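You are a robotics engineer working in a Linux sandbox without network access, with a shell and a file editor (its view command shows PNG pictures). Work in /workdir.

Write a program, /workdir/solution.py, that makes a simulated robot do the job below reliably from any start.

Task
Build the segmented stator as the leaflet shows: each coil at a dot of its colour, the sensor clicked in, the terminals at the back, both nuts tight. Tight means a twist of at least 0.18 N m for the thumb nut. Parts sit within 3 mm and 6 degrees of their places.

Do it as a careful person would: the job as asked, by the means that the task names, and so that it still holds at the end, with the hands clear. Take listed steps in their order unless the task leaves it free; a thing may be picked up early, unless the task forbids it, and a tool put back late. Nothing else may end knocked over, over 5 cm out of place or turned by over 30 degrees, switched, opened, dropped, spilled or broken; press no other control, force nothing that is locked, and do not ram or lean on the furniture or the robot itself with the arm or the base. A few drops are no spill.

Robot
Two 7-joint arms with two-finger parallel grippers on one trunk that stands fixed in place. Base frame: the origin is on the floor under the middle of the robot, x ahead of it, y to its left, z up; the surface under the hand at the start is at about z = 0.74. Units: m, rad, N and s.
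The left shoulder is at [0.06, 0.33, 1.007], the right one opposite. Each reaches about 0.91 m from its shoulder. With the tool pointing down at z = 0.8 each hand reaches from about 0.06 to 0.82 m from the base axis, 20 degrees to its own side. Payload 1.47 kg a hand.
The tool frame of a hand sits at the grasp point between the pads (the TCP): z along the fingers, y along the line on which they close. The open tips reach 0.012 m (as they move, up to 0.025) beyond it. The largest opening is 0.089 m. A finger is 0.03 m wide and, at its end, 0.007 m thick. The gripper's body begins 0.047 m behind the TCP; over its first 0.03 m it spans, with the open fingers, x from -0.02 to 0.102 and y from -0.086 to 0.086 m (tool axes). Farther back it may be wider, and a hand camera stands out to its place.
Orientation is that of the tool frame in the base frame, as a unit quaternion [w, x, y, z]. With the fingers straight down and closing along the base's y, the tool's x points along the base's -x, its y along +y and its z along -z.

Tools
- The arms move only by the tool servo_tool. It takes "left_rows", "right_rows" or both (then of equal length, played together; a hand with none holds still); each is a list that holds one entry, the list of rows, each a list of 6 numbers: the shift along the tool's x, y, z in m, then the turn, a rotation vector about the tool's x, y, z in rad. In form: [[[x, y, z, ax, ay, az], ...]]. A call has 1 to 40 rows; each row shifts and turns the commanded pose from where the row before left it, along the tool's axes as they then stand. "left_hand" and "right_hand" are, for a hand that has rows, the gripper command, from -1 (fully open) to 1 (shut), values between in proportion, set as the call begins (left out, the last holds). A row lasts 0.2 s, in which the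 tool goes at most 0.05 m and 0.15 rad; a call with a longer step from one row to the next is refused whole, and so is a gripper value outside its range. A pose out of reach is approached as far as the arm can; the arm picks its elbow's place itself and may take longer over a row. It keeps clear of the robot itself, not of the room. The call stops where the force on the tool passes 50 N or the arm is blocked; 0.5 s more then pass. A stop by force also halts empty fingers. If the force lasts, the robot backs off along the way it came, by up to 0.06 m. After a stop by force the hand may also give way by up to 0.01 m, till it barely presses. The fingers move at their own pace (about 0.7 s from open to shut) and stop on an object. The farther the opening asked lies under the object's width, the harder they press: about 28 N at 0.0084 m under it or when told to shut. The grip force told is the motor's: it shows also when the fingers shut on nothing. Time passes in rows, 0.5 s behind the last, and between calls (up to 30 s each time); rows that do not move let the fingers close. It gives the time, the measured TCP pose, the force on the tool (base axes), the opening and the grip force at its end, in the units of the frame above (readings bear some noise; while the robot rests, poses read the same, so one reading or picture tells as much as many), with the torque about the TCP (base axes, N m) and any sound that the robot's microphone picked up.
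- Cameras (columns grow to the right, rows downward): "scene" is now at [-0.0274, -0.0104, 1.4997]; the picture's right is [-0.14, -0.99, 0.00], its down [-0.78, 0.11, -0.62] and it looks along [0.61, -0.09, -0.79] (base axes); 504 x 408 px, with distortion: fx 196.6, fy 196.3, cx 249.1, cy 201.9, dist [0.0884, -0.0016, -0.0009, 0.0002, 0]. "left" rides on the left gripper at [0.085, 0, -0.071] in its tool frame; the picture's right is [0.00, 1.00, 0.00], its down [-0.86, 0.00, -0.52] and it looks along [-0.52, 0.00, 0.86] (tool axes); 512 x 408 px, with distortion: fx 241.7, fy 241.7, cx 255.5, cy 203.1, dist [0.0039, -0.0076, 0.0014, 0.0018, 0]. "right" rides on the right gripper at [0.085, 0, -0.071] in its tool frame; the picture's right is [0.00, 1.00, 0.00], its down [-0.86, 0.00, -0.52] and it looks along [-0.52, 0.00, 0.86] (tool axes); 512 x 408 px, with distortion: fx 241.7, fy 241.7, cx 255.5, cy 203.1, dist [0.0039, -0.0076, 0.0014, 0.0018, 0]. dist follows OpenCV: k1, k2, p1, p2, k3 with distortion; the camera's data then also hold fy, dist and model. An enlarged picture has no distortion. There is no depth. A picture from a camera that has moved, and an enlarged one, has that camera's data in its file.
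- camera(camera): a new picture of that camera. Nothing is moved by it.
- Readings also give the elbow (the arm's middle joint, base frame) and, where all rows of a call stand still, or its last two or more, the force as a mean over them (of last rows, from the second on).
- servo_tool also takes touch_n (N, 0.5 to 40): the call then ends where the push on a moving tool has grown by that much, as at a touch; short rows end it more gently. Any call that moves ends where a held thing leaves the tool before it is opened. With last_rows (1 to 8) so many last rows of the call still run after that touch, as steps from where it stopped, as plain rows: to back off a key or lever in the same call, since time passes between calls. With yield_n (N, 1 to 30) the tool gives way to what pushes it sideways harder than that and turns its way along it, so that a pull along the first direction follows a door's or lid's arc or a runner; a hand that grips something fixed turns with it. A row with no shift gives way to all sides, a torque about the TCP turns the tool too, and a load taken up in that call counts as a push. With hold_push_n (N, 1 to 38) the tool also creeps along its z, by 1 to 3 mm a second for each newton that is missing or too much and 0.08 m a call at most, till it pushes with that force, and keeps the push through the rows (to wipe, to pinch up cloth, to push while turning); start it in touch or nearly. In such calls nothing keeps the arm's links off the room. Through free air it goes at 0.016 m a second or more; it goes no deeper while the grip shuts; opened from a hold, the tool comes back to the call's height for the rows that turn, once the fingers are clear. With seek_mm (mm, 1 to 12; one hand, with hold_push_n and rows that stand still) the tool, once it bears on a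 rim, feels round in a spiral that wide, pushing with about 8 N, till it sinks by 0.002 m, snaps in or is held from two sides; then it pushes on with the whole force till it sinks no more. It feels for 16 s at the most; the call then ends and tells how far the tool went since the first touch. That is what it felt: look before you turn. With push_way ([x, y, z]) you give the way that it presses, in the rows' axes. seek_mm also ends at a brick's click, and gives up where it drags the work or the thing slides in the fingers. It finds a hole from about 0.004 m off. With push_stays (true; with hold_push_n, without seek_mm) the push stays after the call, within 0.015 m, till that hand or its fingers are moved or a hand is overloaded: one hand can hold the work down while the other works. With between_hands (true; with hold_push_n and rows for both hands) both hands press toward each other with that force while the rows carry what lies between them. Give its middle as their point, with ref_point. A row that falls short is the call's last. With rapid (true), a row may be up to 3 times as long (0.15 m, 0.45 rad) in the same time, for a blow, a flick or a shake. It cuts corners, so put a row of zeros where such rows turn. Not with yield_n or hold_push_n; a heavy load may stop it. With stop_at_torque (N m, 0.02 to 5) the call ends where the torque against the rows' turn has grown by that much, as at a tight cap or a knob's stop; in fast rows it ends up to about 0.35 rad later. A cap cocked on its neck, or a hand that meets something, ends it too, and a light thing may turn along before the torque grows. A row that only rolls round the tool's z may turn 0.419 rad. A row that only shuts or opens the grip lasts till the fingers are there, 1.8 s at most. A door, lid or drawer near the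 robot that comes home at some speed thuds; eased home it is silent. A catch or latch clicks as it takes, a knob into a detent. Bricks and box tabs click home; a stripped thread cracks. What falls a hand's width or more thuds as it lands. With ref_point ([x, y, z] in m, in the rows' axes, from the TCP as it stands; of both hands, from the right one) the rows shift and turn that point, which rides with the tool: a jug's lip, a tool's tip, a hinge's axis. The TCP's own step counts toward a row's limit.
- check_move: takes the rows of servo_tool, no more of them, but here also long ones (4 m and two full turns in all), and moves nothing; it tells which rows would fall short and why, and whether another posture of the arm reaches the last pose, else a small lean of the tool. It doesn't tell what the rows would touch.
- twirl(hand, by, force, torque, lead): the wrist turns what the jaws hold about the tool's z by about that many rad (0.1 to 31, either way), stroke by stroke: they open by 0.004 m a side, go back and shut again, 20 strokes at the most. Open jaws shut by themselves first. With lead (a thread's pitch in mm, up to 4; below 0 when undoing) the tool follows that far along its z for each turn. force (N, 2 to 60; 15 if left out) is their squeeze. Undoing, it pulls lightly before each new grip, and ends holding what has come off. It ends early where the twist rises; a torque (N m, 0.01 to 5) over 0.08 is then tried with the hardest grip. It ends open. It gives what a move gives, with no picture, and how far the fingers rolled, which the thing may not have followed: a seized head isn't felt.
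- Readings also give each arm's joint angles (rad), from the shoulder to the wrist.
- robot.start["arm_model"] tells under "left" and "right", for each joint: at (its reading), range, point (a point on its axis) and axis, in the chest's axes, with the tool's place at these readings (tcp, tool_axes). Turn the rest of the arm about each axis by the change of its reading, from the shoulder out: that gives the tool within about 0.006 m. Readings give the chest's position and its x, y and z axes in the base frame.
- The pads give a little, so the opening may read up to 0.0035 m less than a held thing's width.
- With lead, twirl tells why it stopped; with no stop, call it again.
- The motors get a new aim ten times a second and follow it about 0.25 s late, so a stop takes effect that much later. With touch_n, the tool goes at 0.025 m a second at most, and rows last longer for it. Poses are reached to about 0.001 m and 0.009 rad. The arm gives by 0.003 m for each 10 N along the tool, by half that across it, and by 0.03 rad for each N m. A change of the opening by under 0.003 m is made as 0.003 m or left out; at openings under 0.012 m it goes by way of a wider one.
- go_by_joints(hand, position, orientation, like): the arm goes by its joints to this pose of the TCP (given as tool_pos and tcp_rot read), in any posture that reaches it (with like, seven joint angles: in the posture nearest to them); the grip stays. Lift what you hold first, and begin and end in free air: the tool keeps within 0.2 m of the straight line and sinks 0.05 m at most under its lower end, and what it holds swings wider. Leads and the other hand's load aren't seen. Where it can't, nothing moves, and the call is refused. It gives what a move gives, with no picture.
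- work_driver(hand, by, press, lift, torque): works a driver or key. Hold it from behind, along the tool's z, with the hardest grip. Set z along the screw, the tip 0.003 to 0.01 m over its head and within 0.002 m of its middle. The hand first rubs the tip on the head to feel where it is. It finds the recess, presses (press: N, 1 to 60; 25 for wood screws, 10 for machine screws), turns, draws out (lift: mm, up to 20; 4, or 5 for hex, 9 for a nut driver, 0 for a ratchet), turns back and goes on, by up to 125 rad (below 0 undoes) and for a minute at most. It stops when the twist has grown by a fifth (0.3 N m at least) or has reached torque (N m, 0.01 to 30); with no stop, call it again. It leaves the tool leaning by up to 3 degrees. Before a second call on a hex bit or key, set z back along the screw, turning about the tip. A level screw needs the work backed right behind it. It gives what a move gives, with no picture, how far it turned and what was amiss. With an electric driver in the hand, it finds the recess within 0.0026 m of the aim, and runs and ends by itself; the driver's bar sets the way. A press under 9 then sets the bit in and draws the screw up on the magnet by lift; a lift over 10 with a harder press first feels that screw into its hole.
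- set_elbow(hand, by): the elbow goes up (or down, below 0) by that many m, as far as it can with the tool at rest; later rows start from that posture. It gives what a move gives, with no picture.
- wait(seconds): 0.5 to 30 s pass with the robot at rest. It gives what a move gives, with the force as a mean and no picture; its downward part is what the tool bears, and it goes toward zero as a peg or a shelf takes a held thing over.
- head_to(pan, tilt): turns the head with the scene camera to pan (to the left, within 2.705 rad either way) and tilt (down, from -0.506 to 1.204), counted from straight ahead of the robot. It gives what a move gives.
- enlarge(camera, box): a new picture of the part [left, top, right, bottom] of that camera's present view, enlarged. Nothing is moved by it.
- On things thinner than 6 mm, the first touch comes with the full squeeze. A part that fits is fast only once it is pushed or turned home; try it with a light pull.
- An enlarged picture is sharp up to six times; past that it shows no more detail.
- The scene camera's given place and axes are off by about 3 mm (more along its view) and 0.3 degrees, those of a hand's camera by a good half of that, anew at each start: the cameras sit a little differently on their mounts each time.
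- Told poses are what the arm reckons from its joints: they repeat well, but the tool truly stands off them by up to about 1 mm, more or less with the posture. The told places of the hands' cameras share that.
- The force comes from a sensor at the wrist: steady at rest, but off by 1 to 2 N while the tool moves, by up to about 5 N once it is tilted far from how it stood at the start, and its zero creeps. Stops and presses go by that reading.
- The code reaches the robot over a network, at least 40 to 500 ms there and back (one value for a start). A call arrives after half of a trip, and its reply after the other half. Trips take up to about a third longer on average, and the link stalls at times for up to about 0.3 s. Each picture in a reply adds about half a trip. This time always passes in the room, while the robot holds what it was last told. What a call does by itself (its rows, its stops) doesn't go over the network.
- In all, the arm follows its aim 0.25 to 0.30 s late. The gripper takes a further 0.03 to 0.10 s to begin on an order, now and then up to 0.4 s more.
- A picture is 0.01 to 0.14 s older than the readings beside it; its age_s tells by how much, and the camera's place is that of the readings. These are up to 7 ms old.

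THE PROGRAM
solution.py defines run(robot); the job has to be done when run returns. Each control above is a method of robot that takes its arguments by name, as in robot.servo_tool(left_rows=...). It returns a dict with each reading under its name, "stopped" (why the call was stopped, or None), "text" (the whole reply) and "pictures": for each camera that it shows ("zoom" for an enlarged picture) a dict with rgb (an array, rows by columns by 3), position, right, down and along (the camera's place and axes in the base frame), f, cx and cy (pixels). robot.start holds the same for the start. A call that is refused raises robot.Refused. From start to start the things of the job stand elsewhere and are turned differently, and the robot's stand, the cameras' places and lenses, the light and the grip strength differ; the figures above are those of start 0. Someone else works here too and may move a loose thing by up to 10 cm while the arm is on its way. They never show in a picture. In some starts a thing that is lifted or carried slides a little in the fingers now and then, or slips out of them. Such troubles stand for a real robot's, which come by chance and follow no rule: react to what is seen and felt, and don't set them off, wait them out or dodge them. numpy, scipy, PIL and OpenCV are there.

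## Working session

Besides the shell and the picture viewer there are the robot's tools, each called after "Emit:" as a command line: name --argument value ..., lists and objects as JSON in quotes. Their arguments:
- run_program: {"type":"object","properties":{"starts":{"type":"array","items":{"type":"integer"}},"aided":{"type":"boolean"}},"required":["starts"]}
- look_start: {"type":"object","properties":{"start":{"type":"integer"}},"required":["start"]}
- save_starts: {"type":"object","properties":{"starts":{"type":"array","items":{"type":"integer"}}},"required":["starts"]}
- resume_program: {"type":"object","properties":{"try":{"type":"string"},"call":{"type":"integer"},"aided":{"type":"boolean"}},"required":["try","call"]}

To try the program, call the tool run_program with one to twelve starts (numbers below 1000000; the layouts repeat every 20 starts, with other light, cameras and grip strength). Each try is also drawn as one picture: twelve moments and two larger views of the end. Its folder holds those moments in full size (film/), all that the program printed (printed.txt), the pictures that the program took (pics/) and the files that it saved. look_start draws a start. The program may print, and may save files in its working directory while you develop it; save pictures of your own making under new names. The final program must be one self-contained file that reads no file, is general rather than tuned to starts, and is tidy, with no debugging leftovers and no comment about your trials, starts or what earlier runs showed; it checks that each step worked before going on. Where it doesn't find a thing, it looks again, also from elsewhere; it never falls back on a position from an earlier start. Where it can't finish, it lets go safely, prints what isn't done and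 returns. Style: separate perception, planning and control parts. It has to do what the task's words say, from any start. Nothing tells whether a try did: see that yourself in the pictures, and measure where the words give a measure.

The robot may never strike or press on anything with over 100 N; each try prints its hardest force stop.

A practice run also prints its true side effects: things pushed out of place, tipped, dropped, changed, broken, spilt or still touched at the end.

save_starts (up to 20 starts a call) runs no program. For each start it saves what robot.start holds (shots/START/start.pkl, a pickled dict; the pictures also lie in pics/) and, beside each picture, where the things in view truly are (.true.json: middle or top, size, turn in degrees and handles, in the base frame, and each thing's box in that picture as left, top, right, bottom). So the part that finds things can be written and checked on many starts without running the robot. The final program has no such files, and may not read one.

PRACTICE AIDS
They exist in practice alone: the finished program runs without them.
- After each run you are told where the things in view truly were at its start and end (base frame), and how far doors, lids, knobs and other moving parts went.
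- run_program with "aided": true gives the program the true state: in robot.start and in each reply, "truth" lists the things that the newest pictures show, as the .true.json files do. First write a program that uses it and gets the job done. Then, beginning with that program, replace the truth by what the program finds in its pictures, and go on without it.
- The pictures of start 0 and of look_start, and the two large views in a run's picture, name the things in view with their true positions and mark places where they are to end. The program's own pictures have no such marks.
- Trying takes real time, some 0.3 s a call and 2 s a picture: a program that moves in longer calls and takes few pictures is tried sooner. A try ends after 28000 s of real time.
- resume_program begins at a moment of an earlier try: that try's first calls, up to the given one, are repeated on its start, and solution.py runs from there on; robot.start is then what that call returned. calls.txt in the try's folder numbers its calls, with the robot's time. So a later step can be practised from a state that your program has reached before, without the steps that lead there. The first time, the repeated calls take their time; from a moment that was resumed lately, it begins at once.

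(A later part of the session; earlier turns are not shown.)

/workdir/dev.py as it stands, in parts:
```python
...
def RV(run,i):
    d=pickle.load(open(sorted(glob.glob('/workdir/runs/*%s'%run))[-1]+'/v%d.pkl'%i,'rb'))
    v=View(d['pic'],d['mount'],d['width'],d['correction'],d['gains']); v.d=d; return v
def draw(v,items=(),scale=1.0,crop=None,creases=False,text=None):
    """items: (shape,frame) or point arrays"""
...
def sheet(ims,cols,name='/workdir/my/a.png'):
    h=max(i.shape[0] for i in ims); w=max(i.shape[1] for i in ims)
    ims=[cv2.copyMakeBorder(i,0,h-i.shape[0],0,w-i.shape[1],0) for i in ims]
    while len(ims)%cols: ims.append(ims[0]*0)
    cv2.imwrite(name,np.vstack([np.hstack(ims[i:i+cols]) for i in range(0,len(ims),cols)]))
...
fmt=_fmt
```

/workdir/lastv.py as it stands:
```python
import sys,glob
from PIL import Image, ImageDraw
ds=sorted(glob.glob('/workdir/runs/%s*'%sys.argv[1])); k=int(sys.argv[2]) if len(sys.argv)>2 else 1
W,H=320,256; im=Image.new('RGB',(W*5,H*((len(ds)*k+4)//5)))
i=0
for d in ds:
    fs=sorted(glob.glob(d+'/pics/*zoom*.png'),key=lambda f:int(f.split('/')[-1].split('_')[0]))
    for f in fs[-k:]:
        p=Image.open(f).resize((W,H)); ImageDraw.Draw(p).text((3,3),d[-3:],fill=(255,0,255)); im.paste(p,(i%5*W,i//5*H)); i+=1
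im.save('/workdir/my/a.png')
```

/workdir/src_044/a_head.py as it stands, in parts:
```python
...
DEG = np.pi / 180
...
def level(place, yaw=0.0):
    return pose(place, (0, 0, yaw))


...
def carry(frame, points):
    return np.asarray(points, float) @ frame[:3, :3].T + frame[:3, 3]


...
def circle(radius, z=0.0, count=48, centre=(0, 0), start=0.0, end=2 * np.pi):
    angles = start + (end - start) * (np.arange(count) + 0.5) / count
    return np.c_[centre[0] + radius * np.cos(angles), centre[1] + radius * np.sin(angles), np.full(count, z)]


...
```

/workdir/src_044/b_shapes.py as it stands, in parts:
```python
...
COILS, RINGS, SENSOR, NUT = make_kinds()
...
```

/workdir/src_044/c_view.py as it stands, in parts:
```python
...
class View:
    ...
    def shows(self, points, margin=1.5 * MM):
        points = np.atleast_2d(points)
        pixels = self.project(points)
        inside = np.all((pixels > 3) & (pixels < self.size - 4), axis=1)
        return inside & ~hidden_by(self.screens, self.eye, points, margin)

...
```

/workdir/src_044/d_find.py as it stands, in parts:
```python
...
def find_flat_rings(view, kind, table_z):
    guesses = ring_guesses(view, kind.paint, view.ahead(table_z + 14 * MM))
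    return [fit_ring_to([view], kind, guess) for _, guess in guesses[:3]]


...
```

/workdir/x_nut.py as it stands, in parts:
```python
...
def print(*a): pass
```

Emit:
run_program --starts '[630,631,632,633,634,635,636,637,638,639]'

```text
start 630: the program ran to its end; ended at 1928 s after 790 calls; force stops 0; side effects: none; picture: runs/045_start630/film.png
truly, at the start (base frame, m): red coil segment middle [0.469, 0.217, 0.77], turned -6.0 degrees; red coil segment middle [0.463, 0.16, 0.77], turned -3.0 degrees; yellow coil segment middle [0.524, 0.211, 0.77], turned -9.0 degrees; yellow coil segment middle [0.518, 0.154, 0.77], turned -6.0 degrees; blue coil segment middle [0.58, 0.206, 0.77], turned -12.0 degrees; blue coil segment middle [0.574, 0.148, 0.77], turned -9.0 degrees; red coil segment middle [0.457, 0.102, 0.77], turned 0.0 degrees; red coil segment middle [0.451, 0.044, 0.77], turned 3.0 degrees; yellow coil segment middle [0.512, 0.096, 0.77], turned -3.0 degrees; yellow coil segment middle [0.506, 0.038, 0.77], turned 0.0 degrees; blue coil segment middle [0.568, 0.09, 0.77], turned -6.0 degrees; blue coil segment middle [0.562, 0.033, 0.77], turned -3.0 degrees; black bus ring middle [0.49, -0.413, 0.756], turned -79.0 degrees; red bus ring middle [0.517, -0.639, 0.767], turned 12.0 degrees; yellow bus ring middle [0.727, -0.337, 0.764], turned 134.0 degrees; blue bus ring middle [0.735, -0.592, 0.764], turned 50.0 degrees
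truly, at the end (base frame, m): red coil segment middle [0.673, -0.188, 0.778], turned -44.0 degrees; red coil segment middle [0.655, -0.198, 0.778], turned -75.0 degrees; yellow coil segment middle [0.684, -0.17, 0.778], turned -13.0 degrees; yellow coil segment middle [0.606, -0.171, 0.778], turned -165.0 degrees; blue coil segment middle [0.635, -0.199, 0.778], turned -104.0 degrees; blue coil segment middle [0.616, -0.188, 0.778], turned -136.0 degrees; red coil segment middle [0.617, -0.131, 0.778], turned 135.0 degrees; red coil segment middle [0.635, -0.121, 0.778], turned 106.0 degrees; yellow coil segment middle [0.607, -0.15, 0.778], turned 165.0 degrees; yellow coil segment middle [0.683, -0.15, 0.778], turned 15.0 degrees; blue coil segment middle [0.656, -0.121, 0.778], turned 75.0 degrees; blue coil segment middle [0.674, -0.132, 0.778], turned 45.0 degrees; black bus ring middle [0.646, -0.16, 0.806], turned -90.0 degrees; red bus ring middle [0.651, -0.16, 0.823], turned -90.0 degrees; yellow bus ring middle [0.654, -0.161, 0.828], turned -90.0 degrees; blue bus ring middle [0.649, -0.16, 0.833], turned -90.0 degrees
Trying again: the red coil has left the fingers.
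Trying again: the fingers met something 8 mm over their place at the blue ring.
Trying again: the fingers met something 8 mm over their place at the blue ring.
Trying again: the fingers met something 4 mm over their place at the grey ring.
The stator is built.

start 631: the program ran to its end; ended at 1248 s after 531 calls; force stops 0; side effects: none; picture: runs/045_start631/film.png
truly, at the start (base frame, m): red coil segment middle [0.246, 0.224, 0.77], turned 5.0 degrees; red coil segment middle [0.251, 0.166, 0.77], turned 8.0 degrees; yellow coil segment middle [0.302, 0.228, 0.77], turned 2.0 degrees; yellow coil segment middle [0.307, 0.171, 0.77], turned 5.0 degrees; blue coil segment middle [0.358, 0.233, 0.77], turned -1.0 degrees; blue coil segment middle [0.362, 0.175, 0.77], turned 2.0 degrees; red coil segment middle [0.255, 0.108, 0.77], turned 11.0 degrees; red coil segment middle [0.26, 0.05, 0.77], turned 14.0 degrees; yellow coil segment middle [0.311, 0.113, 0.77], turned 8.0 degrees; yellow coil segment middle [0.316, 0.055, 0.77], turned 11.0 degrees; blue coil segment middle [0.367, 0.117, 0.77], turned 5.0 degrees; blue coil segment middle [0.372, 0.059, 0.77], turned 8.0 degrees; black bus ring middle [0.344, -0.375, 0.756], turned -98.0 degrees; red bus ring middle [0.262, -0.595, 0.762], turned 137.0 degrees; yellow bus ring middle [0.528, -0.375, 0.768], turned -88.0 degrees; blue bus ring middle [0.544, -0.654, 0.763], turned 67.0 degrees
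truly, at the end (base frame, m): red coil segment middle [0.474, -0.188, 0.778], turned -44.0 degrees; red coil segment middle [0.456, -0.198, 0.778], turned -75.0 degrees; yellow coil segment middle [0.484, -0.17, 0.778], turned -15.0 degrees; yellow coil segment middle [0.406, -0.17, 0.778], turned -165.0 degrees; blue coil segment middle [0.435, -0.199, 0.778], turned -105.0 degrees; blue coil segment middle [0.416, -0.188, 0.778], turned -136.0 degrees; red coil segment middle [0.417, -0.131, 0.778], turned 136.0 degrees; red coil segment middle [0.435, -0.121, 0.778], turned 103.0 degrees; yellow coil segment middle [0.407, -0.15, 0.778], turned 165.0 degrees; yellow coil segment middle [0.484, -0.149, 0.778], turned 15.0 degrees; blue coil segment middle [0.456, -0.121, 0.778], turned 75.0 degrees; blue coil segment middle [0.473, -0.132, 0.778], turned 46.0 degrees; black bus ring middle [0.446, -0.159, 0.806], turned -90.0 degrees; red bus ring middle [0.45, -0.161, 0.823], turned -90.0 degrees; yellow bus ring middle [0.454, -0.159, 0.828], turned -90.0 degrees; blue bus ring middle [0.451, -0.16, 0.833], turned -90.0 degrees
The stator is built.

start 632: the program ran to its end; ended at 1374 s after 583 calls; force stops 0; side effects: none; picture: runs/045_start632/film.png
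truly, at the start (base frame, m): red coil segment middle [0.354, 0.167, 0.77], turned 0.0 degrees; red coil segment middle [0.354, 0.109, 0.77], turned 3.0 degrees; yellow coil segment middle [0.41, 0.166, 0.77], turned -3.0 degrees; yellow coil segment middle [0.41, 0.108, 0.77], turned 0.0 degrees; blue coil segment middle [0.466, 0.166, 0.77], turned -6.0 degrees; blue coil segment middle [0.466, 0.108, 0.77], turned -3.0 degrees; red coil segment middle [0.353, 0.051, 0.77], turned 6.0 degrees; red coil segment middle [0.353, -0.007, 0.77], turned 9.0 degrees; yellow coil segment middle [0.409, 0.05, 0.77], turned 3.0 degrees; yellow coil segment middle [0.409, -0.008, 0.77], turned 6.0 degrees; blue coil segment middle [0.465, 0.05, 0.77], turned 0.0 degrees; blue coil segment middle [0.465, -0.008, 0.77], turned 3.0 degrees; black bus ring middle [0.414, -0.42, 0.756], turned -102.0 degrees; red bus ring middle [0.335, -0.653, 0.764], turned -73.0 degrees; yellow bus ring middle [0.633, -0.417, 0.764], turned 175.0 degrees; blue bus ring middle [0.572, -0.629, 0.768], turned -148.0 degrees
truly, at the end (base frame, m): red coil segment middle [0.573, -0.238, 0.778], turned -45.0 degrees; red coil segment middle [0.556, -0.249, 0.778], turned -74.0 degrees; yellow coil segment middle [0.583, -0.22, 0.778], turned -15.0 degrees; yellow coil segment middle [0.506, -0.22, 0.778], turned -165.0 degrees; blue coil segment middle [0.535, -0.248, 0.778], turned -106.0 degrees; blue coil segment middle [0.517, -0.238, 0.778], turned -135.0 degrees; red coil segment middle [0.517, -0.182, 0.778], turned 135.0 degrees; red coil segment middle [0.535, -0.172, 0.778], turned 105.0 degrees; yellow coil segment middle [0.506, -0.2, 0.778], turned 164.0 degrees; yellow coil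 segment middle [0.584, -0.2, 0.778], turned 15.0 degrees; blue coil segment middle [0.556, -0.171, 0.778], turned 75.0 degrees; blue coil segment middle [0.574, -0.181, 0.778], turned 45.0 degrees; black bus ring middle [0.546, -0.21, 0.806], turned -90.0 degrees; red bus ring middle [0.549, -0.21, 0.823], turned -90.0 degrees; yellow bus ring middle [0.555, -0.21, 0.828], turned -90.0 degrees; blue bus ring middle [0.551, -0.21, 0.833], turned -90.0 degrees
Trying again: the fingers closed to 0 mm at the sensor.
Trying again: the sensor is no longer where it was seen.
The stator is built.

start 633: the program ran to its end; ended at 1466 s after 649 calls; force stops 0; side effects: none; picture: runs/045_start633/film.png
truly, at the start (base frame, m): red coil segment middle [0.317, 0.231, 0.77], turned -10.0 degrees; red coil segment middle [0.307, 0.174, 0.77], turned -7.0 degrees; yellow coil segment middle [0.372, 0.222, 0.77], turned -13.0 degrees; yellow coil segment middle [0.363, 0.165, 0.77], turned -10.0 degrees; blue coil segment middle [0.427, 0.213, 0.77], turned -16.0 degrees; blue coil segment middle [0.418, 0.155, 0.77], turned -13.0 degrees; red coil segment middle [0.298, 0.117, 0.77], turned -4.0 degrees; red coil segment middle [0.288, 0.06, 0.77], turned -1.0 degrees; yellow coil segment middle [0.353, 0.107, 0.77], turned -7.0 degrees; yellow coil segment middle [0.343, 0.05, 0.77], turned -4.0 degrees; blue coil segment middle [0.408, 0.098, 0.77], turned -10.0 degrees; blue coil segment middle [0.399, 0.041, 0.77], turned -7.0 degrees; black bus ring middle [0.329, -0.321, 0.756], turned -88.0 degrees; red bus ring middle [0.296, -0.52, 0.766], turned 151.0 degrees; yellow bus ring middle [0.576, -0.329, 0.765], turned 9.0 degrees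; blue bus ring middle [0.565, -0.576, 0.763], turned 124.0 degrees
truly, at the end (base frame, m): red coil segment middle [0.523, -0.139, 0.778], turned -45.0 degrees; red coil segment middle [0.506, -0.149, 0.778], turned -76.0 degrees; yellow coil segment middle [0.534, -0.121, 0.778], turned -16.0 degrees; yellow coil segment middle [0.456, -0.121, 0.778], turned -165.0 degrees; blue coil segment middle [0.485, -0.149, 0.778], turned -105.0 degrees; blue coil segment middle [0.467, -0.139, 0.778], turned -135.0 degrees; red coil segment middle [0.467, -0.082, 0.778], turned 135.0 degrees; red coil segment middle [0.485, -0.071, 0.778], turned 105.0 degrees; yellow coil segment middle [0.456, -0.099, 0.778], turned 165.0 degrees; yellow coil segment middle [0.534, -0.1, 0.778], turned 15.0 degrees; blue coil segment middle [0.506, -0.072, 0.778], turned 75.0 degrees; blue coil segment middle [0.524, -0.082, 0.778], turned 45.0 degrees; black bus ring middle [0.496, -0.11, 0.806], turned -90.0 degrees; red bus ring middle [0.5, -0.109, 0.823], turned -90.0 degrees; yellow bus ring middle [0.503, -0.11, 0.828], turned -90.0 degrees; blue bus ring middle [0.5, -0.11, 0.833], turned -90.0 degrees
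Trying again: the thumb nut is no longer where it was seen.
Trying again: no hand has room to take the thumb nut.
The stator is built.

start 634: the program ran to its end; ended at 1467 s after 592 calls; force stops 0; side effects: none; picture: runs/045_start634/film.png
truly, at the start (base frame, m): red coil segment middle [0.296, 0.152, 0.77], turned 5.0 degrees; red coil segment middle [0.301, 0.094, 0.77], turned 8.0 degrees; yellow coil segment middle [0.352, 0.156, 0.77], turned 2.0 degrees; yellow coil segment middle [0.357, 0.098, 0.77], turned 5.0 degrees; blue coil segment middle [0.408, 0.161, 0.77], turned -1.0 degrees; blue coil segment middle [0.413, 0.103, 0.77], turned 2.0 degrees; red coil segment middle [0.306, 0.036, 0.77], turned 11.0 degrees; red coil segment middle [0.311, -0.022, 0.77], turned 14.0 degrees; yellow coil segment middle [0.362, 0.041, 0.77], turned 8.0 degrees; yellow coil segment middle [0.366, -0.017, 0.77], turned 11.0 degrees; blue coil segment middle [0.417, 0.045, 0.77], turned 5.0 degrees; blue coil segment middle [0.422, -0.013, 0.77], turned 8.0 degrees; black bus ring middle [0.368, -0.444, 0.756], turned -92.0 degrees; red bus ring middle [0.332, -0.681, 0.765], turned -79.0 degrees; yellow bus ring middle [0.573, -0.382, 0.763], turned 37.0 degrees; blue bus ring middle [0.518, -0.669, 0.768], turned -109.0 degrees
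truly, at the end (base frame, m): red coil segment middle [0.524, -0.238, 0.778], turned -44.0 degrees; red coil segment middle [0.506, -0.249, 0.778], turned -74.0 degrees; yellow coil segment middle [0.534, -0.22, 0.778], turned -15.0 degrees; yellow coil segment middle [0.456, -0.22, 0.778], turned -164.0 degrees; blue coil segment middle [0.485, -0.248, 0.778], turned -105.0 degrees; blue coil segment middle [0.467, -0.238, 0.778], turned -136.0 degrees; red coil segment middle [0.467, -0.181, 0.778], turned 135.0 degrees; red coil segment middle [0.484, -0.171, 0.778], turned 105.0 degrees; yellow coil segment middle [0.456, -0.2, 0.778], turned 165.0 degrees; yellow coil segment middle [0.533, -0.199, 0.778], turned 15.0 degrees; blue coil segment middle [0.506, -0.171, 0.778], turned 76.0 degrees; blue coil segment middle [0.523, -0.182, 0.778], turned 44.0 degrees; black bus ring middle [0.496, -0.209, 0.806], turned -90.0 degrees; red bus ring middle [0.5, -0.209, 0.823], turned -90.0 degrees; yellow bus ring middle [0.505, -0.21, 0.828], turned -90.0 degrees; blue bus ring middle [0.5, -0.209, 0.833], turned -90.0 degrees
The stator is built.

start 635: the program ran to its end; ended at 1581 s after 650 calls; force stops 0; side effects: none; picture: runs/045_start635/film.png
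truly, at the start (base frame, m): red coil segment middle [0.317, 0.224, 0.77], turned -6.0 degrees; red coil segment middle [0.311, 0.167, 0.77], turned -3.0 degrees; yellow coil segment middle [0.372, 0.219, 0.77], turned -9.0 degrees; yellow coil segment middle [0.367, 0.161, 0.77], turned -6.0 degrees; blue coil segment middle [0.428, 0.213, 0.77], turned -12.0 degrees; blue coil segment middle [0.422, 0.155, 0.77], turned -9.0 degrees; red coil segment middle [0.305, 0.109, 0.77], turned 0.0 degrees; red coil segment middle [0.299, 0.051, 0.77], turned 3.0 degrees; yellow coil segment middle [0.361, 0.103, 0.77], turned -3.0 degrees; yellow coil segment middle [0.355, 0.046, 0.77], turned 0.0 degrees; blue coil segment middle [0.416, 0.098, 0.77], turned -6.0 degrees; blue coil segment middle [0.411, 0.04, 0.77], turned -3.0 degrees; black bus ring middle [0.338, -0.32, 0.756], turned -93.0 degrees; red bus ring middle [0.297, -0.545, 0.764], turned -72.0 degrees; yellow bus ring middle [0.608, -0.288, 0.762], turned -88.0 degrees; blue bus ring middle [0.495, -0.554, 0.767], turned 78.0 degrees
truly, at the end (base frame, m): red coil segment middle [0.523, -0.138, 0.778], turned -45.0 degrees; red coil segment middle [0.506, -0.148, 0.778], turned -75.0 degrees; yellow coil segment middle [0.534, -0.12, 0.778], turned -14.0 degrees; yellow coil segment middle [0.456, -0.12, 0.778], turned -166.0 degrees; blue coil segment middle [0.484, -0.149, 0.778], turned -105.0 degrees; blue coil segment middle [0.467, -0.138, 0.778], turned -135.0 degrees; red coil segment middle [0.467, -0.082, 0.778], turned 135.0 degrees; red coil segment middle [0.485, -0.072, 0.778], turned 105.0 degrees; yellow coil segment middle [0.457, -0.099, 0.778], turned 164.0 degrees; yellow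 coil segment middle [0.534, -0.1, 0.778], turned 15.0 degrees; blue coil segment middle [0.506, -0.071, 0.778], turned 74.0 degrees; blue coil segment middle [0.524, -0.082, 0.778], turned 45.0 degrees; black bus ring middle [0.495, -0.109, 0.806], turned -90.0 degrees; red bus ring middle [0.5, -0.11, 0.823], turned -90.0 degrees; yellow bus ring middle [0.504, -0.109, 0.828], turned -90.0 degrees; blue bus ring middle [0.5, -0.109, 0.833], turned -90.0 degrees
Trying again: the red coil has left the fingers.
Trying again: the blue coil has left the fingers.
Trying again: the blue coil can't be put in place as it is held.
Trying again: the right hand did not get to [ 0.37  -0.199  0.827].
The stator is built.

start 636: the program ran to its end; ended at 1522 s after 613 calls; force stops 0; side effects: none; picture: runs/045_start636/film.png
truly, at the start (base frame, m): red coil segment middle [0.414, 0.333, 0.77], turned -9.0 degrees; red coil segment middle [0.405, 0.276, 0.77], turned -6.0 degrees; yellow coil segment middle [0.469, 0.325, 0.77], turned -12.0 degrees; yellow coil segment middle [0.461, 0.267, 0.77], turned -9.0 degrees; blue coil segment middle [0.525, 0.316, 0.77], turned -15.0 degrees; blue coil segment middle [0.516, 0.259, 0.77], turned -12.0 degrees; red coil segment middle [0.396, 0.219, 0.77], turned -3.0 degrees; red coil segment middle [0.388, 0.161, 0.77], turned 0.0 degrees; yellow coil segment middle [0.452, 0.21, 0.77], turned -6.0 degrees; yellow coil segment middle [0.443, 0.153, 0.77], turned -3.0 degrees; blue coil segment middle [0.507, 0.202, 0.77], turned -9.0 degrees; blue coil segment middle [0.498, 0.144, 0.77], turned -6.0 degrees; black bus ring middle [0.506, -0.307, 0.756], turned -80.0 degrees; red bus ring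 middle [0.535, -0.564, 0.763], turned 152.0 degrees; yellow bus ring middle [0.687, -0.306, 0.768], turned 106.0 degrees; blue bus ring middle [0.723, -0.528, 0.763], turned 2.0 degrees
truly, at the end (base frame, m): red coil segment middle [0.623, -0.088, 0.778], turned -45.0 degrees; red coil segment middle [0.606, -0.099, 0.778], turned -75.0 degrees; yellow coil segment middle [0.634, -0.071, 0.778], turned -15.0 degrees; yellow coil segment middle [0.557, -0.07, 0.778], turned -165.0 degrees; blue coil segment middle [0.585, -0.099, 0.778], turned -105.0 degrees; blue coil segment middle [0.567, -0.089, 0.778], turned -135.0 degrees; red coil segment middle [0.567, -0.031, 0.778], turned 134.0 degrees; red coil segment middle [0.585, -0.022, 0.778], turned 105.0 degrees; yellow coil segment middle [0.556, -0.049, 0.778], turned 165.0 degrees; yellow coil segment middle [0.634, -0.05, 0.778], turned 15.0 degrees; blue coil segment middle [0.606, -0.022, 0.778], turned 75.0 degrees; blue coil segment middle [0.623, -0.032, 0.778], turned 43.0 degrees; black bus ring middle [0.595, -0.06, 0.806], turned -90.0 degrees; red bus ring middle [0.6, -0.06, 0.823], turned -90.0 degrees; yellow bus ring middle [0.604, -0.06, 0.828], turned -90.0 degrees; blue bus ring middle [0.599, -0.06, 0.833], turned -90.0 degrees
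Trying again: the red coil has left the fingers.
Trying again: the blue ring has left the fingers.
The stator is built.

start 637: the program ran to its end; ended at 1308 s after 582 calls; force stops 0; side effects: none; picture: runs/045_start637/film.png
truly, at the start (base frame, m): red coil segment middle [0.421, 0.313, 0.77], turned -5.0 degrees; red coil segment middle [0.417, 0.255, 0.77], turned -2.0 degrees; yellow coil segment middle [0.477, 0.309, 0.77], turned -8.0 degrees; yellow coil segment middle [0.472, 0.251, 0.77], turned -5.0 degrees; blue coil segment middle [0.533, 0.304, 0.77], turned -11.0 degrees; blue coil segment middle [0.528, 0.246, 0.77], turned -8.0 degrees; red coil segment middle [0.412, 0.198, 0.77], turned 1.0 degrees; red coil segment middle [0.407, 0.14, 0.77], turned 4.0 degrees; yellow coil segment middle [0.468, 0.193, 0.77], turned -2.0 degrees; yellow coil segment middle [0.463, 0.135, 0.77], turned 1.0 degrees; blue coil segment middle [0.524, 0.189, 0.77], turned -5.0 degrees; blue coil segment middle [0.519, 0.131, 0.77], turned -2.0 degrees; black bus ring middle [0.435, -0.302, 0.756], turned -88.0 degrees; red bus ring middle [0.423, -0.506, 0.768], turned -164.0 degrees; yellow bus ring middle [0.624, -0.246, 0.766], turned -16.0 degrees; blue bus ring middle [0.673, -0.547, 0.763], turned 29.0 degrees
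truly, at the end (base frame, m): red coil segment middle [0.624, -0.088, 0.778], turned -45.0 degrees; red coil segment middle [0.606, -0.099, 0.778], turned -75.0 degrees; yellow coil segment middle [0.634, -0.07, 0.778], turned -15.0 degrees; yellow coil segment middle [0.557, -0.07, 0.778], turned -166.0 degrees; blue coil segment middle [0.584, -0.099, 0.778], turned -106.0 degrees; blue coil segment middle [0.567, -0.088, 0.778], turned -137.0 degrees; red coil segment middle [0.567, -0.032, 0.778], turned 135.0 degrees; red coil segment middle [0.585, -0.022, 0.778], turned 105.0 degrees; yellow coil segment middle [0.556, -0.049, 0.778], turned 165.0 degrees; yellow coil segment middle [0.634, -0.05, 0.778], turned 15.0 degrees; blue coil segment middle [0.606, -0.021, 0.778], turned 75.0 degrees; blue coil segment middle [0.623, -0.032, 0.778], turned 45.0 degrees; black bus ring middle [0.595, -0.06, 0.806], turned 90.0 degrees; red bus ring middle [0.599, -0.06, 0.823], turned -90.0 degrees; yellow bus ring middle [0.604, -0.061, 0.828], turned -90.0 degrees; blue bus ring middle [0.599, -0.06, 0.833], turned -90.0 degrees
Trying again: the red ring is not seen as it should be between the fingers.
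Trying again: the grey ring has left the fingers.
The stator is built.

start 638: the program ran to its end; ended at 1202 s after 525 calls; force stops 0; side effects: none; picture: runs/045_start638/film.png
truly, at the start (base frame, m): red coil segment middle [0.321, 0.195, 0.77], turned 2.0 degrees; red coil segment middle [0.323, 0.137, 0.77], turned 5.0 degrees; yellow coil segment middle [0.377, 0.197, 0.77], turned -1.0 degrees; yellow coil segment middle [0.379, 0.139, 0.77], turned 2.0 degrees; blue coil segment middle [0.433, 0.198, 0.77], turned -4.0 degrees; blue coil segment middle [0.435, 0.141, 0.77], turned -1.0 degrees; red coil segment middle [0.324, 0.079, 0.77], turned 8.0 degrees; red coil segment middle [0.326, 0.021, 0.77], turned 11.0 degrees; yellow coil segment middle [0.38, 0.081, 0.77], turned 5.0 degrees; yellow coil segment middle [0.382, 0.023, 0.77], turned 8.0 degrees; blue coil segment middle [0.436, 0.083, 0.77], turned 2.0 degrees; blue coil segment middle [0.438, 0.025, 0.77], turned 5.0 degrees; black bus ring middle [0.338, -0.369, 0.756], turned -91.0 degrees; red bus ring middle [0.375, -0.621, 0.763], turned -149.0 degrees; yellow bus ring middle [0.516, -0.312, 0.768], turned -98.0 degrees; blue bus ring middle [0.598, -0.555, 0.764], turned 15.0 degrees
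truly, at the end (base frame, m): red coil segment middle [0.523, -0.188, 0.778], turned -45.0 degrees; red coil segment middle [0.506, -0.199, 0.778], turned -75.0 degrees; yellow coil segment middle [0.534, -0.17, 0.778], turned -15.0 degrees; yellow coil segment middle [0.457, -0.17, 0.778], turned -165.0 degrees; blue coil segment middle [0.485, -0.199, 0.778], turned -104.0 degrees; blue coil segment middle [0.467, -0.189, 0.778], turned -135.0 degrees; red coil segment middle [0.467, -0.132, 0.778], turned 135.0 degrees; red coil segment middle [0.485, -0.122, 0.778], turned 105.0 degrees; yellow coil segment middle [0.457, -0.15, 0.778], turned 165.0 degrees; yellow coil segment middle [0.534, -0.15, 0.778], turned 15.0 degrees; blue coil segment middle [0.506, -0.122, 0.778], turned 75.0 degrees; blue coil segment middle [0.524, -0.132, 0.778], turned 44.0 degrees; black bus ring middle [0.495, -0.16, 0.806], turned -90.0 degrees; red bus ring middle [0.5, -0.159, 0.823], turned -90.0 degrees; yellow bus ring middle [0.503, -0.16, 0.828], turned -90.0 degrees; blue bus ring middle [0.5, -0.16, 0.833], turned -90.0 degrees
The stator is built.

start 639: the program ran to its end; ended at 1261 s after 539 calls; force stops 0; side effects: none; picture: runs/045_start639/film.png
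truly, at the start (base frame, m): red coil segment middle [0.425, 0.287, 0.77], turned -1.0 degrees; red coil segment middle [0.424, 0.229, 0.77], turned 2.0 degrees; yellow coil segment middle [0.481, 0.286, 0.77], turned -4.0 degrees; yellow coil segment middle [0.48, 0.228, 0.77], turned -1.0 degrees; blue coil segment middle [0.537, 0.285, 0.77], turned -7.0 degrees; blue coil segment middle [0.536, 0.227, 0.77], turned -4.0 degrees; red coil segment middle [0.423, 0.171, 0.77], turned 5.0 degrees; red coil segment middle [0.421, 0.113, 0.77], turned 8.0 degrees; yellow coil segment middle [0.479, 0.17, 0.77], turned 2.0 degrees; yellow coil segment middle [0.477, 0.112, 0.77], turned 5.0 degrees; blue coil segment middle [0.535, 0.169, 0.77], turned -1.0 degrees; blue coil segment middle [0.533, 0.111, 0.77], turned 2.0 degrees; black bus ring middle [0.488, -0.244, 0.756], turned -94.0 degrees; red bus ring middle [0.432, -0.463, 0.763], turned -21.0 degrees; yellow bus ring middle [0.689, -0.239, 0.768], turned 74.0 degrees; blue bus ring middle [0.666, -0.499, 0.765], turned -91.0 degrees
truly, at the end (base frame, m): red coil segment middle [0.624, -0.088, 0.778], turned -45.0 degrees; red coil segment middle [0.606, -0.098, 0.778], turned -74.0 degrees; yellow coil segment middle [0.634, -0.07, 0.778], turned -14.0 degrees; yellow coil segment middle [0.557, -0.07, 0.778], turned -165.0 degrees; blue coil segment middle [0.585, -0.098, 0.778], turned -105.0 degrees; blue coil segment middle [0.567, -0.088, 0.778], turned -135.0 degrees; red coil segment middle [0.566, -0.031, 0.778], turned 134.0 degrees; red coil segment middle [0.585, -0.021, 0.778], turned 105.0 degrees; yellow coil segment middle [0.556, -0.049, 0.778], turned 163.0 degrees; yellow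 coil segment middle [0.634, -0.05, 0.778], turned 15.0 degrees; blue coil segment middle [0.605, -0.022, 0.778], turned 75.0 degrees; blue coil segment middle [0.624, -0.031, 0.778], turned 45.0 degrees; black bus ring middle [0.595, -0.06, 0.806], turned -90.0 degrees; red bus ring middle [0.6, -0.06, 0.823], turned -90.0 degrees; yellow bus ring middle [0.603, -0.059, 0.828], turned -90.0 degrees; blue bus ring middle [0.6, -0.06, 0.833], turned -90.0 degrees
Trying again: the fingers met something 5 mm over their place at the sensor.
The stator is built.
```

```bash
cd /workdir; python sm.py 045 | cut -c1-230; python lastv.py 045 2
```

```text
== 045_start630 [1923 c787 v167] nut 5
   [245 c152 v33] red_coil_in_slot_11 TROUBLE the red coil has left the fingers
   [280 c178 v41] red_coil_in_slot_11 found red coil <[467.4, 217.7, 770.9] y0.6 t0.2> 0.8182 [0.4752, 0.2171, 0.7927]
   blue_coil_in_slot_9 puts 2
   [803 c484 v88] blue_ring TROUBLE the fingers met something 8 mm over their place at the blue ring
   [820 c493 v90] blue_ring TROUBLE the fingers met something 8 mm over their place at the blue ring
   [851 c508 v93] blue_ring held 0.96 [2.81, -0.85, 1.36, -1.34, -1.9, 3.82, 19.2]
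   blue_ring puts 3
   [915 c547 v101] grey_ring found grey ring <[630.7, -107.4, 850.9] y-148.3 t10.6> 0.22
   [915 c547 v101] grey_ring found grey ring <[673.7, -228.8, 883.3] y29.3 t54.9> 0.26
   [960 c559 v105] grey_ring found grey ring <[627.4, -208.1, 765.3] y-58.9 t7.6> 0.29
   [960 c559 v105] grey_ring found grey ring <[567.9, -416.9, 793.0] y-110.6 t72.6> 0.24
   [1007 c571 v109] grey_ring found grey ring <[766.5, 80.8, 756.0] y-175.5 t4.9> 0.49
   [1007 c571 v109] grey_ring found grey ring <[765.0, 80.9, 754.7] y6.5 t9.7> 0.48
   [1054 c583 v113] grey_ring found grey ring <[605.3, -126.1, 745.9] y-144.8 t8.1> 0.29
   [1054 c583 v113] grey_ring found grey ring <[618.2, -219.5, 861.7] y-36.6 t19.7> 0.26
   [1101 c595 v117] grey_ring found grey ring <[903.3, -152.2, 746.6] y-36.6 t9.5> 0.29
   [1101 c595 v117] grey_ring found grey ring <[898.7, -160.4, 774.0] y-39.1 t28.8> 0.29
   [1149 c607 v121] grey_ring found grey ring <[603.6, -604.1, 773.1] y96.8 t8.5> 0.17
   [1149 c607 v121] grey_ring found grey ring <[541.5, -607.3, 790.9] y-122.4 t78.9> 0.23
   [1196 c619 v125] grey_ring found grey ring <[488.2, -526.5, 768.3] y-117.9 t14.1> 0.22
   [1196 c619 v125] grey_ring found grey ring <[466.3, -534.6, 793.0] y144.9 t64.9> 0.30
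   [1242 c631 v129] grey_ring found grey ring <[682.7, -456.1, 762.3] y153.6 t12.0> 0.17
   [1242 c631 v129] grey_ring found grey ring <[689.1, -461.0, 838.4] y-32.4 t21.8> 0.16
   [1289 c643 v133] grey_ring found grey ring <[533.8, -490.5, 773.4] y50.0 t10.5> 0.16
   [1289 c643 v133] grey_ring found grey ring <[503.1, -529.9, 894.2] y-30.5 t59.8> 0.29
   [1336 c655 v137] grey_ring found grey ring <[679.0, -218.2, 857.4] y34.2 t10.4> 0.24
   [1336 c655 v137] grey_ring found grey ring <[676.0, -217.6, 861.6] y-151.3 t19.0> 0.23
   [1383 c667 v141] grey_ring found grey ring <[609.0, -191.1, 747.8] y138.1 t8.5> 0.28
   [1383 c667 v141] grey_ring found grey ring <[582.4, -157.8, 777.3] y93.1 t39.3> 0.27
   [1430 c679 v145] grey_ring found grey ring <[765.4, 81.3, 760.6] y5.3 t0.3> 0.8520
   [1464 c686 v147] grey_ring TROUBLE the fingers met something 4 mm over their place at the grey ring
   [1513 c704 v150] grey_ring held 0.8578 [-3.64, -1.13, -4.53, 7.05, -0.09, -4.42, 18.9]
   grey_ring puts 2
   nuts: 55.68 1.00 | 53.58 0.99 | 55.65 0.93 | 53.53 0.95 | 53.16 0.90 | 53.03 0.98 | 52.71 0.95
   heard: ['snap']
== 045_start631 [1241 c528 v94] nut 53
   [176 c96 v25] red_coil_in_slot_4 held 0.67 [-1.48, 0.09, 1.9, 0.11, 3.76, 0.19, 24.1]
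   nuts: 55.91 1.00 | 53.17 1.00 | 56.09 1.00 | 53.70 1.00 | 53.09 0.96 | 52.56 0.99 | 53.11 0.99
   heard: ['snap']
== 045_start632 [1367 c580 v111] nut 5
   [646 c359 v63] sensor TROUBLE the fingers closed to 0 mm at the sensor
   [659 c365 v65] sensor seen sensor <[420.9, -211.3, 747.3] y-149.9 t90.0> 0.00 [1.3, -0.1, 0.0]
   [659 c365 v65] sensor TROUBLE the sensor is no longer where it was seen
   [700 c390 v73] sensor found sensor <[411.6, -290.6, 747.3] y-8.8 t90.2> 0.90 [0.4116, -0.2912, 0.748]
   sensor puts 2
   nuts: 56.49 1.00 | 54.04 1.00 | 53.36 0.96 | 56.49 1.00 | 54.28 1.00 | 53.27 0.99 | 53.24 1.00 | 53.07 0.93 | 53.18 0.99
   heard: ['snap']
== 045_start633 [1460 c646 v136] nut 5
   [843 c468 v83] left_thumb_nut seen thumb nut <[290.2, -41.3, 750.0] y124.7 t90.1> 0.14 [-2.15, 5.68, -2.86]
   [843 c468 v83] left_thumb_nut TROUBLE the thumb nut is no longer where it was seen
   [883 c493 v91] left_thumb_nut found thumb nut <[243.5, -175.1, 751.1] y-116.2 t0.2> 0.7767 [0.2444, -0.175, 0.75]
   [1039 c513 v96] right_thumb_nut TROUBLE no hand has room to take the thumb nut
   [1208 c610 v128] right_thumb_nut found thumb nut <[272.0, -44.9, 752.4] y-5.8 t43.6> 0.94 [0.274, -0.0442, 0.75]
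   nuts: 56.05 1.00 | 53.50 0.99 | 56.07 0.96 | 53.43 0.99 | 52.83 1.00 | 52.81 0.98 | 52.48 0.95
   heard: ['snap']
== 045_start634 [1462 c589 v106] nut 5
   sensor puts 3
   right_thumb_nut puts 3
   nuts: 56.14 1.00 | 53.48 0.99 | 56.35 1.00 | 53.73 1.00 | 53.36 0.93 | 53.16 0.93 | 53.20 1.00 | 53.03 0.92
   heard: ['snap']
== 045_start635 [1576 c647 v125] nut 5
   [206 c117 v28] red_coil_in_slot_5 held 0.8014 [-0.49, -0.21, 3.53, 0.19, -0.76, 0.12, 23.9]
   [235 c135 v30] red_coil_in_slot_10 TROUBLE the red coil has left the fingers
   [272 c161 v38] red_coil_in_slot_10 found red coil <[309.4, 166.5, 769.9] y-5.0 t0.0> 0.8458 [0.3157, 0.1685, 0.7915]
   [537 c317 v61] blue_coil_in_slot_3 TROUBLE the blue coil has left the fingers
   [574 c343 v69] blue_coil_in_slot_3 found blue coil <[463.6, 85.6, 759.2] y29.2 t106.9> 0.8151 [0.4461, 0.0768, 0.7755]
   [725 c377 v75] blue_coil_in_slot_3 held 0.7647 [-0.001, 0.1367, 0.8182, 0.09, 2.66, 0.41, 52.1]
   [725 c377 v75] blue_coil_in_slot_3 TROUBLE the blue coil can't be put in place as it is held
   [733 c379 v75] blue_coil_in_slot_3 TROUBLE the right hand did not get to [ 0.37  -0.199  0.827]
   blue_coil_in_slot_3 puts 4
   nuts: 55.98 1.00 | 53.51 1.00 | 56.57 0.96 | 53.86 0.97 | 53.32 0.99 | 52.47 0.99 | 53.22 0.99 | 52.53 0.98
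   heard: ['snap']
== 045_start636 [1516 c610 v118] nut 5
   [217 c113 v27] red_coil_in_slot_5 TROUBLE the red coil has left the fingers
   [262 c139 v35] red_coil_in_slot_5 found red coil <[414.4, 217.8, 755.7] y-8.0 t89.6> 0.7215 [0.392, 0.2226, 0.7662]
   [304 c151 v39] red_coil_in_slot_5 found yellow coil <[460.2, 208.4, 770.0] y-3.8 t0.2> 0.8260 [0.466, 0.2086, 0.7942]
   red_coil_in_slot_5 puts 2
   [988 c499 v92] blue_ring TROUBLE the blue ring has left the fingers
   [1005 c512 v96] blue_ring found blue ring <[597.2, -124.5, 768.3] y120.0 t166.4> 0.15
   [1005 c512 v96] blue_ring found blue ring <[598.8, -140.2, 789.7] y-102.9 t58.4> 0.7736
   nuts: 55.88 1.00 | 53.54 0.99 | 55.98 1.00 | 53.72 0.99 | 53.26 1.00 | 52.69 0.98 | 52.80 0.99 | 52.74 0.99
   heard: ['snap']
== 045_start637 [1302 c579 v109] nut 5
   [201 c116 v28] red_coil_in_slot_5 held 0.8054 [-0.65, -0.15, 6.64, 0.39, -1.28, 0.44, 24.0]
   [481 c285 v52] blue_coil_in_slot_3 held 0.8108 [-0.86, -0.22, 6.14, 0.5, -1.34, 0.22, 24.0]
   [675 c395 v68] red_ring held 0.26 [-8.94, -1.87, 4.19, -11.71, -14.21, -7.67, 17.7]
   [675 c395 v68] red_ring TROUBLE the red ring is not seen as it should be between the fingers
   [682 c398 v69] red_ring held 0.7013 [-16.23, -1.22, 8.68, -7.47, -8.89, -5.9, 17.2]
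   red_ring puts 2
   [809 c475 v83] grey_ring TROUBLE the grey ring has left the fingers
   [831 c489 v87] grey_ring found grey ring <[651.0, 128.2, 759.7] y178.2 t0.2> 0.8770
   [859 c501 v91] grey_ring found thumb nut <[519.3, 40.3, 753.1] y-95.9 t23.3> 0.97 [0.5138, 0.0414, 0.7579]
   nuts: 55.83 1.00 | 53.28 1.00 | 56.26 1.00 | 53.70 0.99 | 53.13 0.99 | 52.23 0.98 | 53.16 0.98 | 52.73 0.97
   heard: ['snap']
== 045_start638 [1196 c522 v94] nut 53
   [631 c362 v61] sensor press 1.51 [0.0, 0.3, 1.9] []
   nuts: 56.00 1.00 | 53.58 1.00 | 56.19 1.00 | 53.61 1.00 | 52.82 1.00 | 53.22 0.99 | 53.02 1.00
   heard: ['snap']
== 045_start639 [1254 c536 v98] nut 53
   [602 c343 v60] sensor TROUBLE the fingers met something 5 mm over their place at the sensor
   [657 c367 v63] sensor press 1.46 [1.5, 0.8, 2.6] []
   nuts: 56.31 1.00 | 53.93 1.00 | 52.99 1.00 | 56.36 1.00 | 53.83 0.97 | 53.07 0.99 | 53.12 0.99 | 53.51 0.8872 | 53.38 0.90
   heard: ['snap']
```

View /workdir/my/a.png

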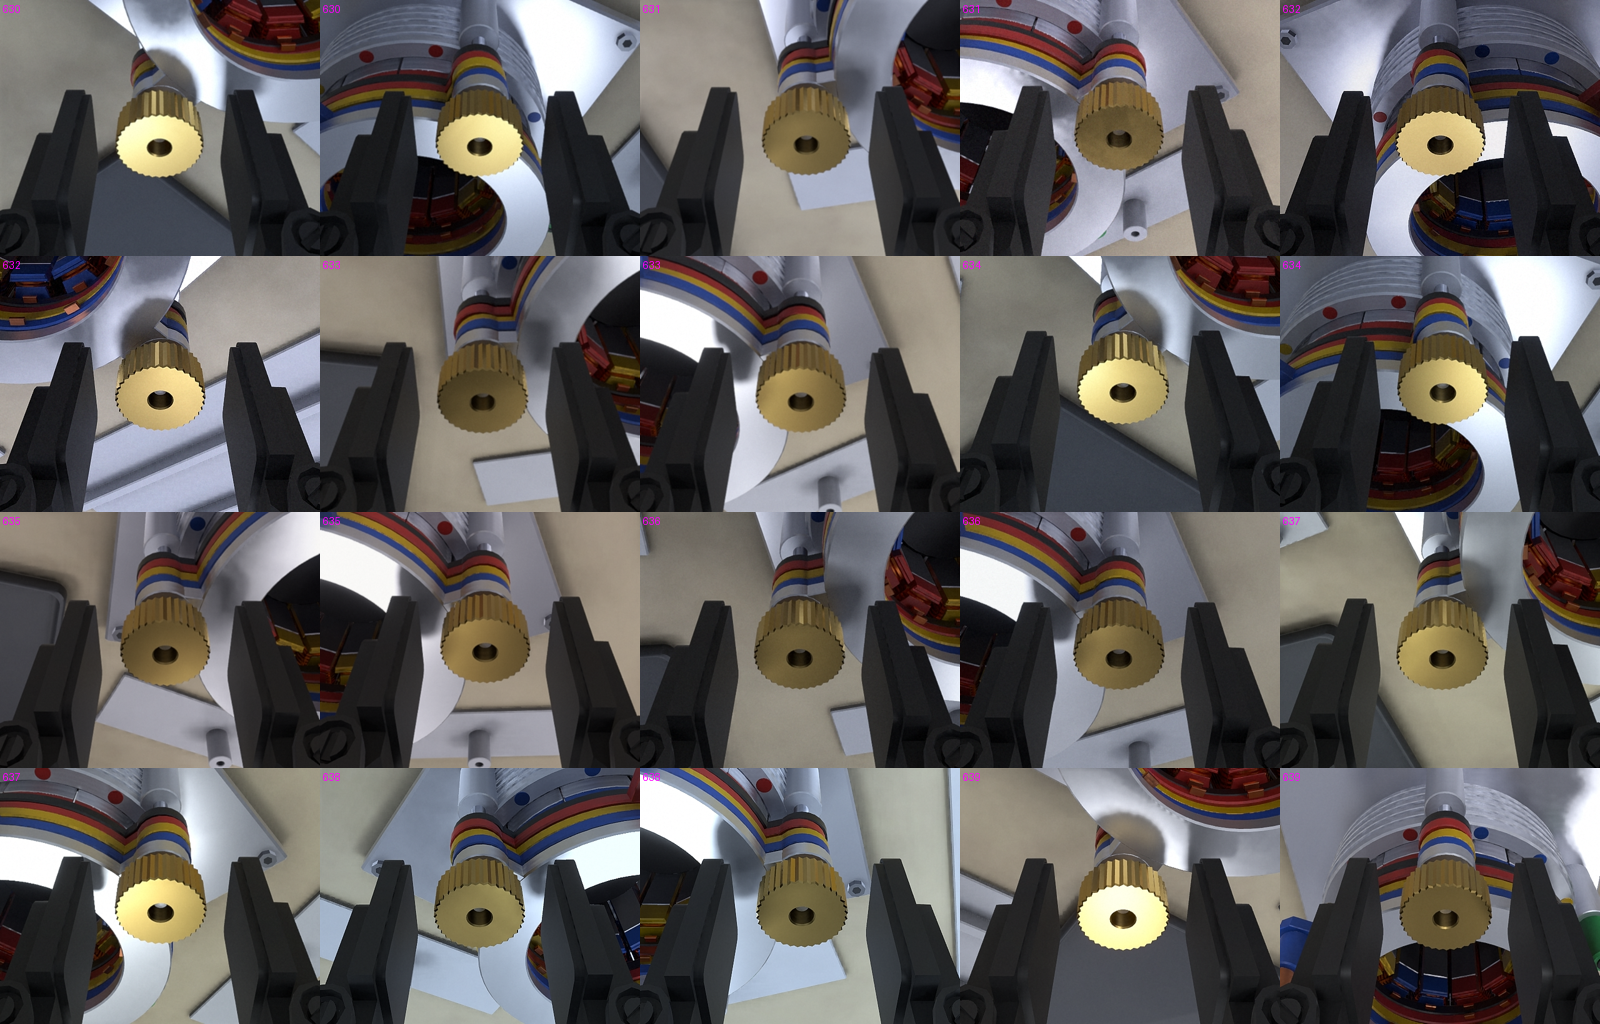

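```bash
cd /workdir; sed -n 205,252p src/d_find.py; head -24 runs/045_start630/log.txt | cut -c1-110 | grep -v coil; cat > t45.py <<'E'
from dev import *
g=level((0.7654,0.0813,0.7606),5.3*DEG); K=RINGS['grey']
ims=[]
for i in range(0,25):
    v=RV('045_start630',i)
    s=v.shows(carry(g,K.shape.points)).mean()
    if s>0.3:
        th=find_flat_rings(v,K,0.740)
        print(i,round(s,2),[(fmt(t.frame),round(t.support,2)) for t in th])
        ims.append(draw(v,[carry(g,circle(0.07))],1.0,text='%d'%i))
sheet(ims,3)
E
python t45.py
```

```text
def ring_guesses(view, paint, plane, half=0.39, step=1.5 * MM):
    """Where a ring may lie in a plane, by its two circles and the paint between them: scores and poses."""
    plan = view.map(plane, half, step)
    band = circle((RING_OUTER + RING_INNER) / 2)
    seen = np.maximum(plan.filtered(1.0, band), 0.7)
    filled = plan.filtered(painted(plan.rgb, paint), band) / seen
    if filled.max() < 0.5:
        return []
    along_x, along_y = cv2.Sobel(plan.rgb, -1, 0, 1) / 8, cv2.Sobel(plan.rgb, -1, 1, 0) / 8
    doubled = np.sum((along_x + 1j * along_y) ** 2, axis=2)
    doubled /= np.abs(doubled) + 12
    parts = [cv2.GaussianBlur(np.float32(part), (0, 0), 1.2) for part in (doubled.real, doubled.imag)]
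    scores = []
    for radius in (RING_OUTER, RING_INNER):
        points = circle(radius, 0, 180)
        twice = 2 * np.arctan2(points[:, 1], points[:, 0])
        scores.append(plan.filtered(parts[0], points, np.cos(twice)) + plan.filtered(parts[1], points, np.sin(twice)))
    score = np.minimum(*scores) / seen * filled * (filled > 0.5)
    return [(height, pose(place, plane[:3, :3])) for place, height in plan.peaks(score, 0.17, 0.06)]


def fit_ring_to(views, kind, guess):
    """The ring that grows from a guess of its plane and middle."""
    return sighted(views, kind, fit_ring_near(views, kind, guess, 90 * DEG))


def find_flat_rings(view, kind, table_z):
    guesses = ring_guesses(view, kind.paint, view.ahead(table_z + 14 * MM))
    return [fit_ring_to([view], kind, guess) for _, guess in guesses[:3]]


def find_leaning_ring(views, kind, centre, half, widest):
    """The likeliest ring round a point of the bench that leans by up to an angle, or None."""
    guesses = []
    for turn in tilts(10 * DEG, widest):
        slope = np.sin(tilt_of(turn))
        facing = sorted(views, key=lambda view: -unit(view.eye - centre) @ turn[:3, 2])[:2]
        offsets = np.arange(0.012 - 0.7 * half * slope, 0.11 + 0.7 * half * slope, 0.02)
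        for view, offset in itertools.product(facing, offsets):
            guesses += [(score, guess) for score, guess in ring_guesses(view, kind.paint, level(centre) @ turn @ shift(z=offset), half, 2.5 * MM)
                        if -0.015 < guess[2, 3] - centre[2] - RING_OUTER * slope < 0.11]
    chosen = []
    for _, guess in sorted(guesses, key=lambda each: -each[0]):
        if len(chosen) < 12 and all(norm(guess[:3, 2] - other[:3, 2]) > 0.2 or norm((guess - other)[:3, 3]) > 0.012 for other in chosen):
            chosen.append(guess)
    return max((fit_ring_to(views, kind, guess) for guess in chosen), key=lambda thing: thing.support, default=None)


[45 c29 v7] cal right [0.6455, -0.1611, 0.7887] -0.05 0.7888 [-0.56, -1.63, -1.54] [0.06, 0.15, -0.02] [1.17, 
[107 c69 v20] cal left [0.6463, -0.1595, 0.7884] 0.11 None [0.7, -1.56, 1.08] [0.0, 0.05, 0.05] [1.06, 0.99, 0
[120 c75 v22] yellow ring <[733.1, -331.6, 753.7] y-136.1 t8.5> 0.97
[120 c75 v22] thumb nut <[422.8, -264.4, 753.3] y-34.4 t1.9> 1.00
[120 c75 v22] blue ring <[737.0, -596.4, 754.9] y139.5 t9.4> 1.00
[120 c75 v22] red ring <[517.9, -643.3, 757.2] y101.9 t12.0> 0.99
[120 c75 v22] black ring <[490.1, -414.5, 758.6] y11.1 t0.7> 0.93
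[120 c75 v22] sensor <[446.2, -212.7, 750.2] y61.1 t90.0> 0.7966
[120 c75 v22] thumb nut <[554.8, -37.2, 753.1] y108.5 t0.4> 1.00
0 1.0 [('<[888.2, -47.8, 757.4] y-32.1 t4.4>', np.float64(0.39)), ('<[896.9, -202.0, 753.9] y-57.9 t2.0>', np.float64(0.37)), ('<[909.3, -169.4, 754.1] y57.1 t1.8>', np.float64(0.38))]
7 1.0 [('<[890.8, -301.3, 752.8] y40.5 t1.8>', np.float64(0.3)), ('<[731.9, -305.4, 749.8] y-4.9 t5.1>', np.float64(0.21))]
21 0.77 [('<[746.8, 79.1, 758.0] y21.3 t3.5>', np.float64(0.48)), ('<[906.1, -62.7, 747.5] y-48.2 t3.7>', np.float64(0.4)), ('<[658.8, -123.0, 755.0] y46.4 t0.8>', np.float64(0.32))]
22 0.56 [('<[741.0, 74.9, 759.1] y28.2 t3.5>', np.float64(0.38)), ('<[622.7, -137.3, 755.8] y84.9 t2.3>', np.float64(0.45)), ('<[286.1, -20.0, 754.8] y-43.0 t2.1>', np.float64(0.21))]
```

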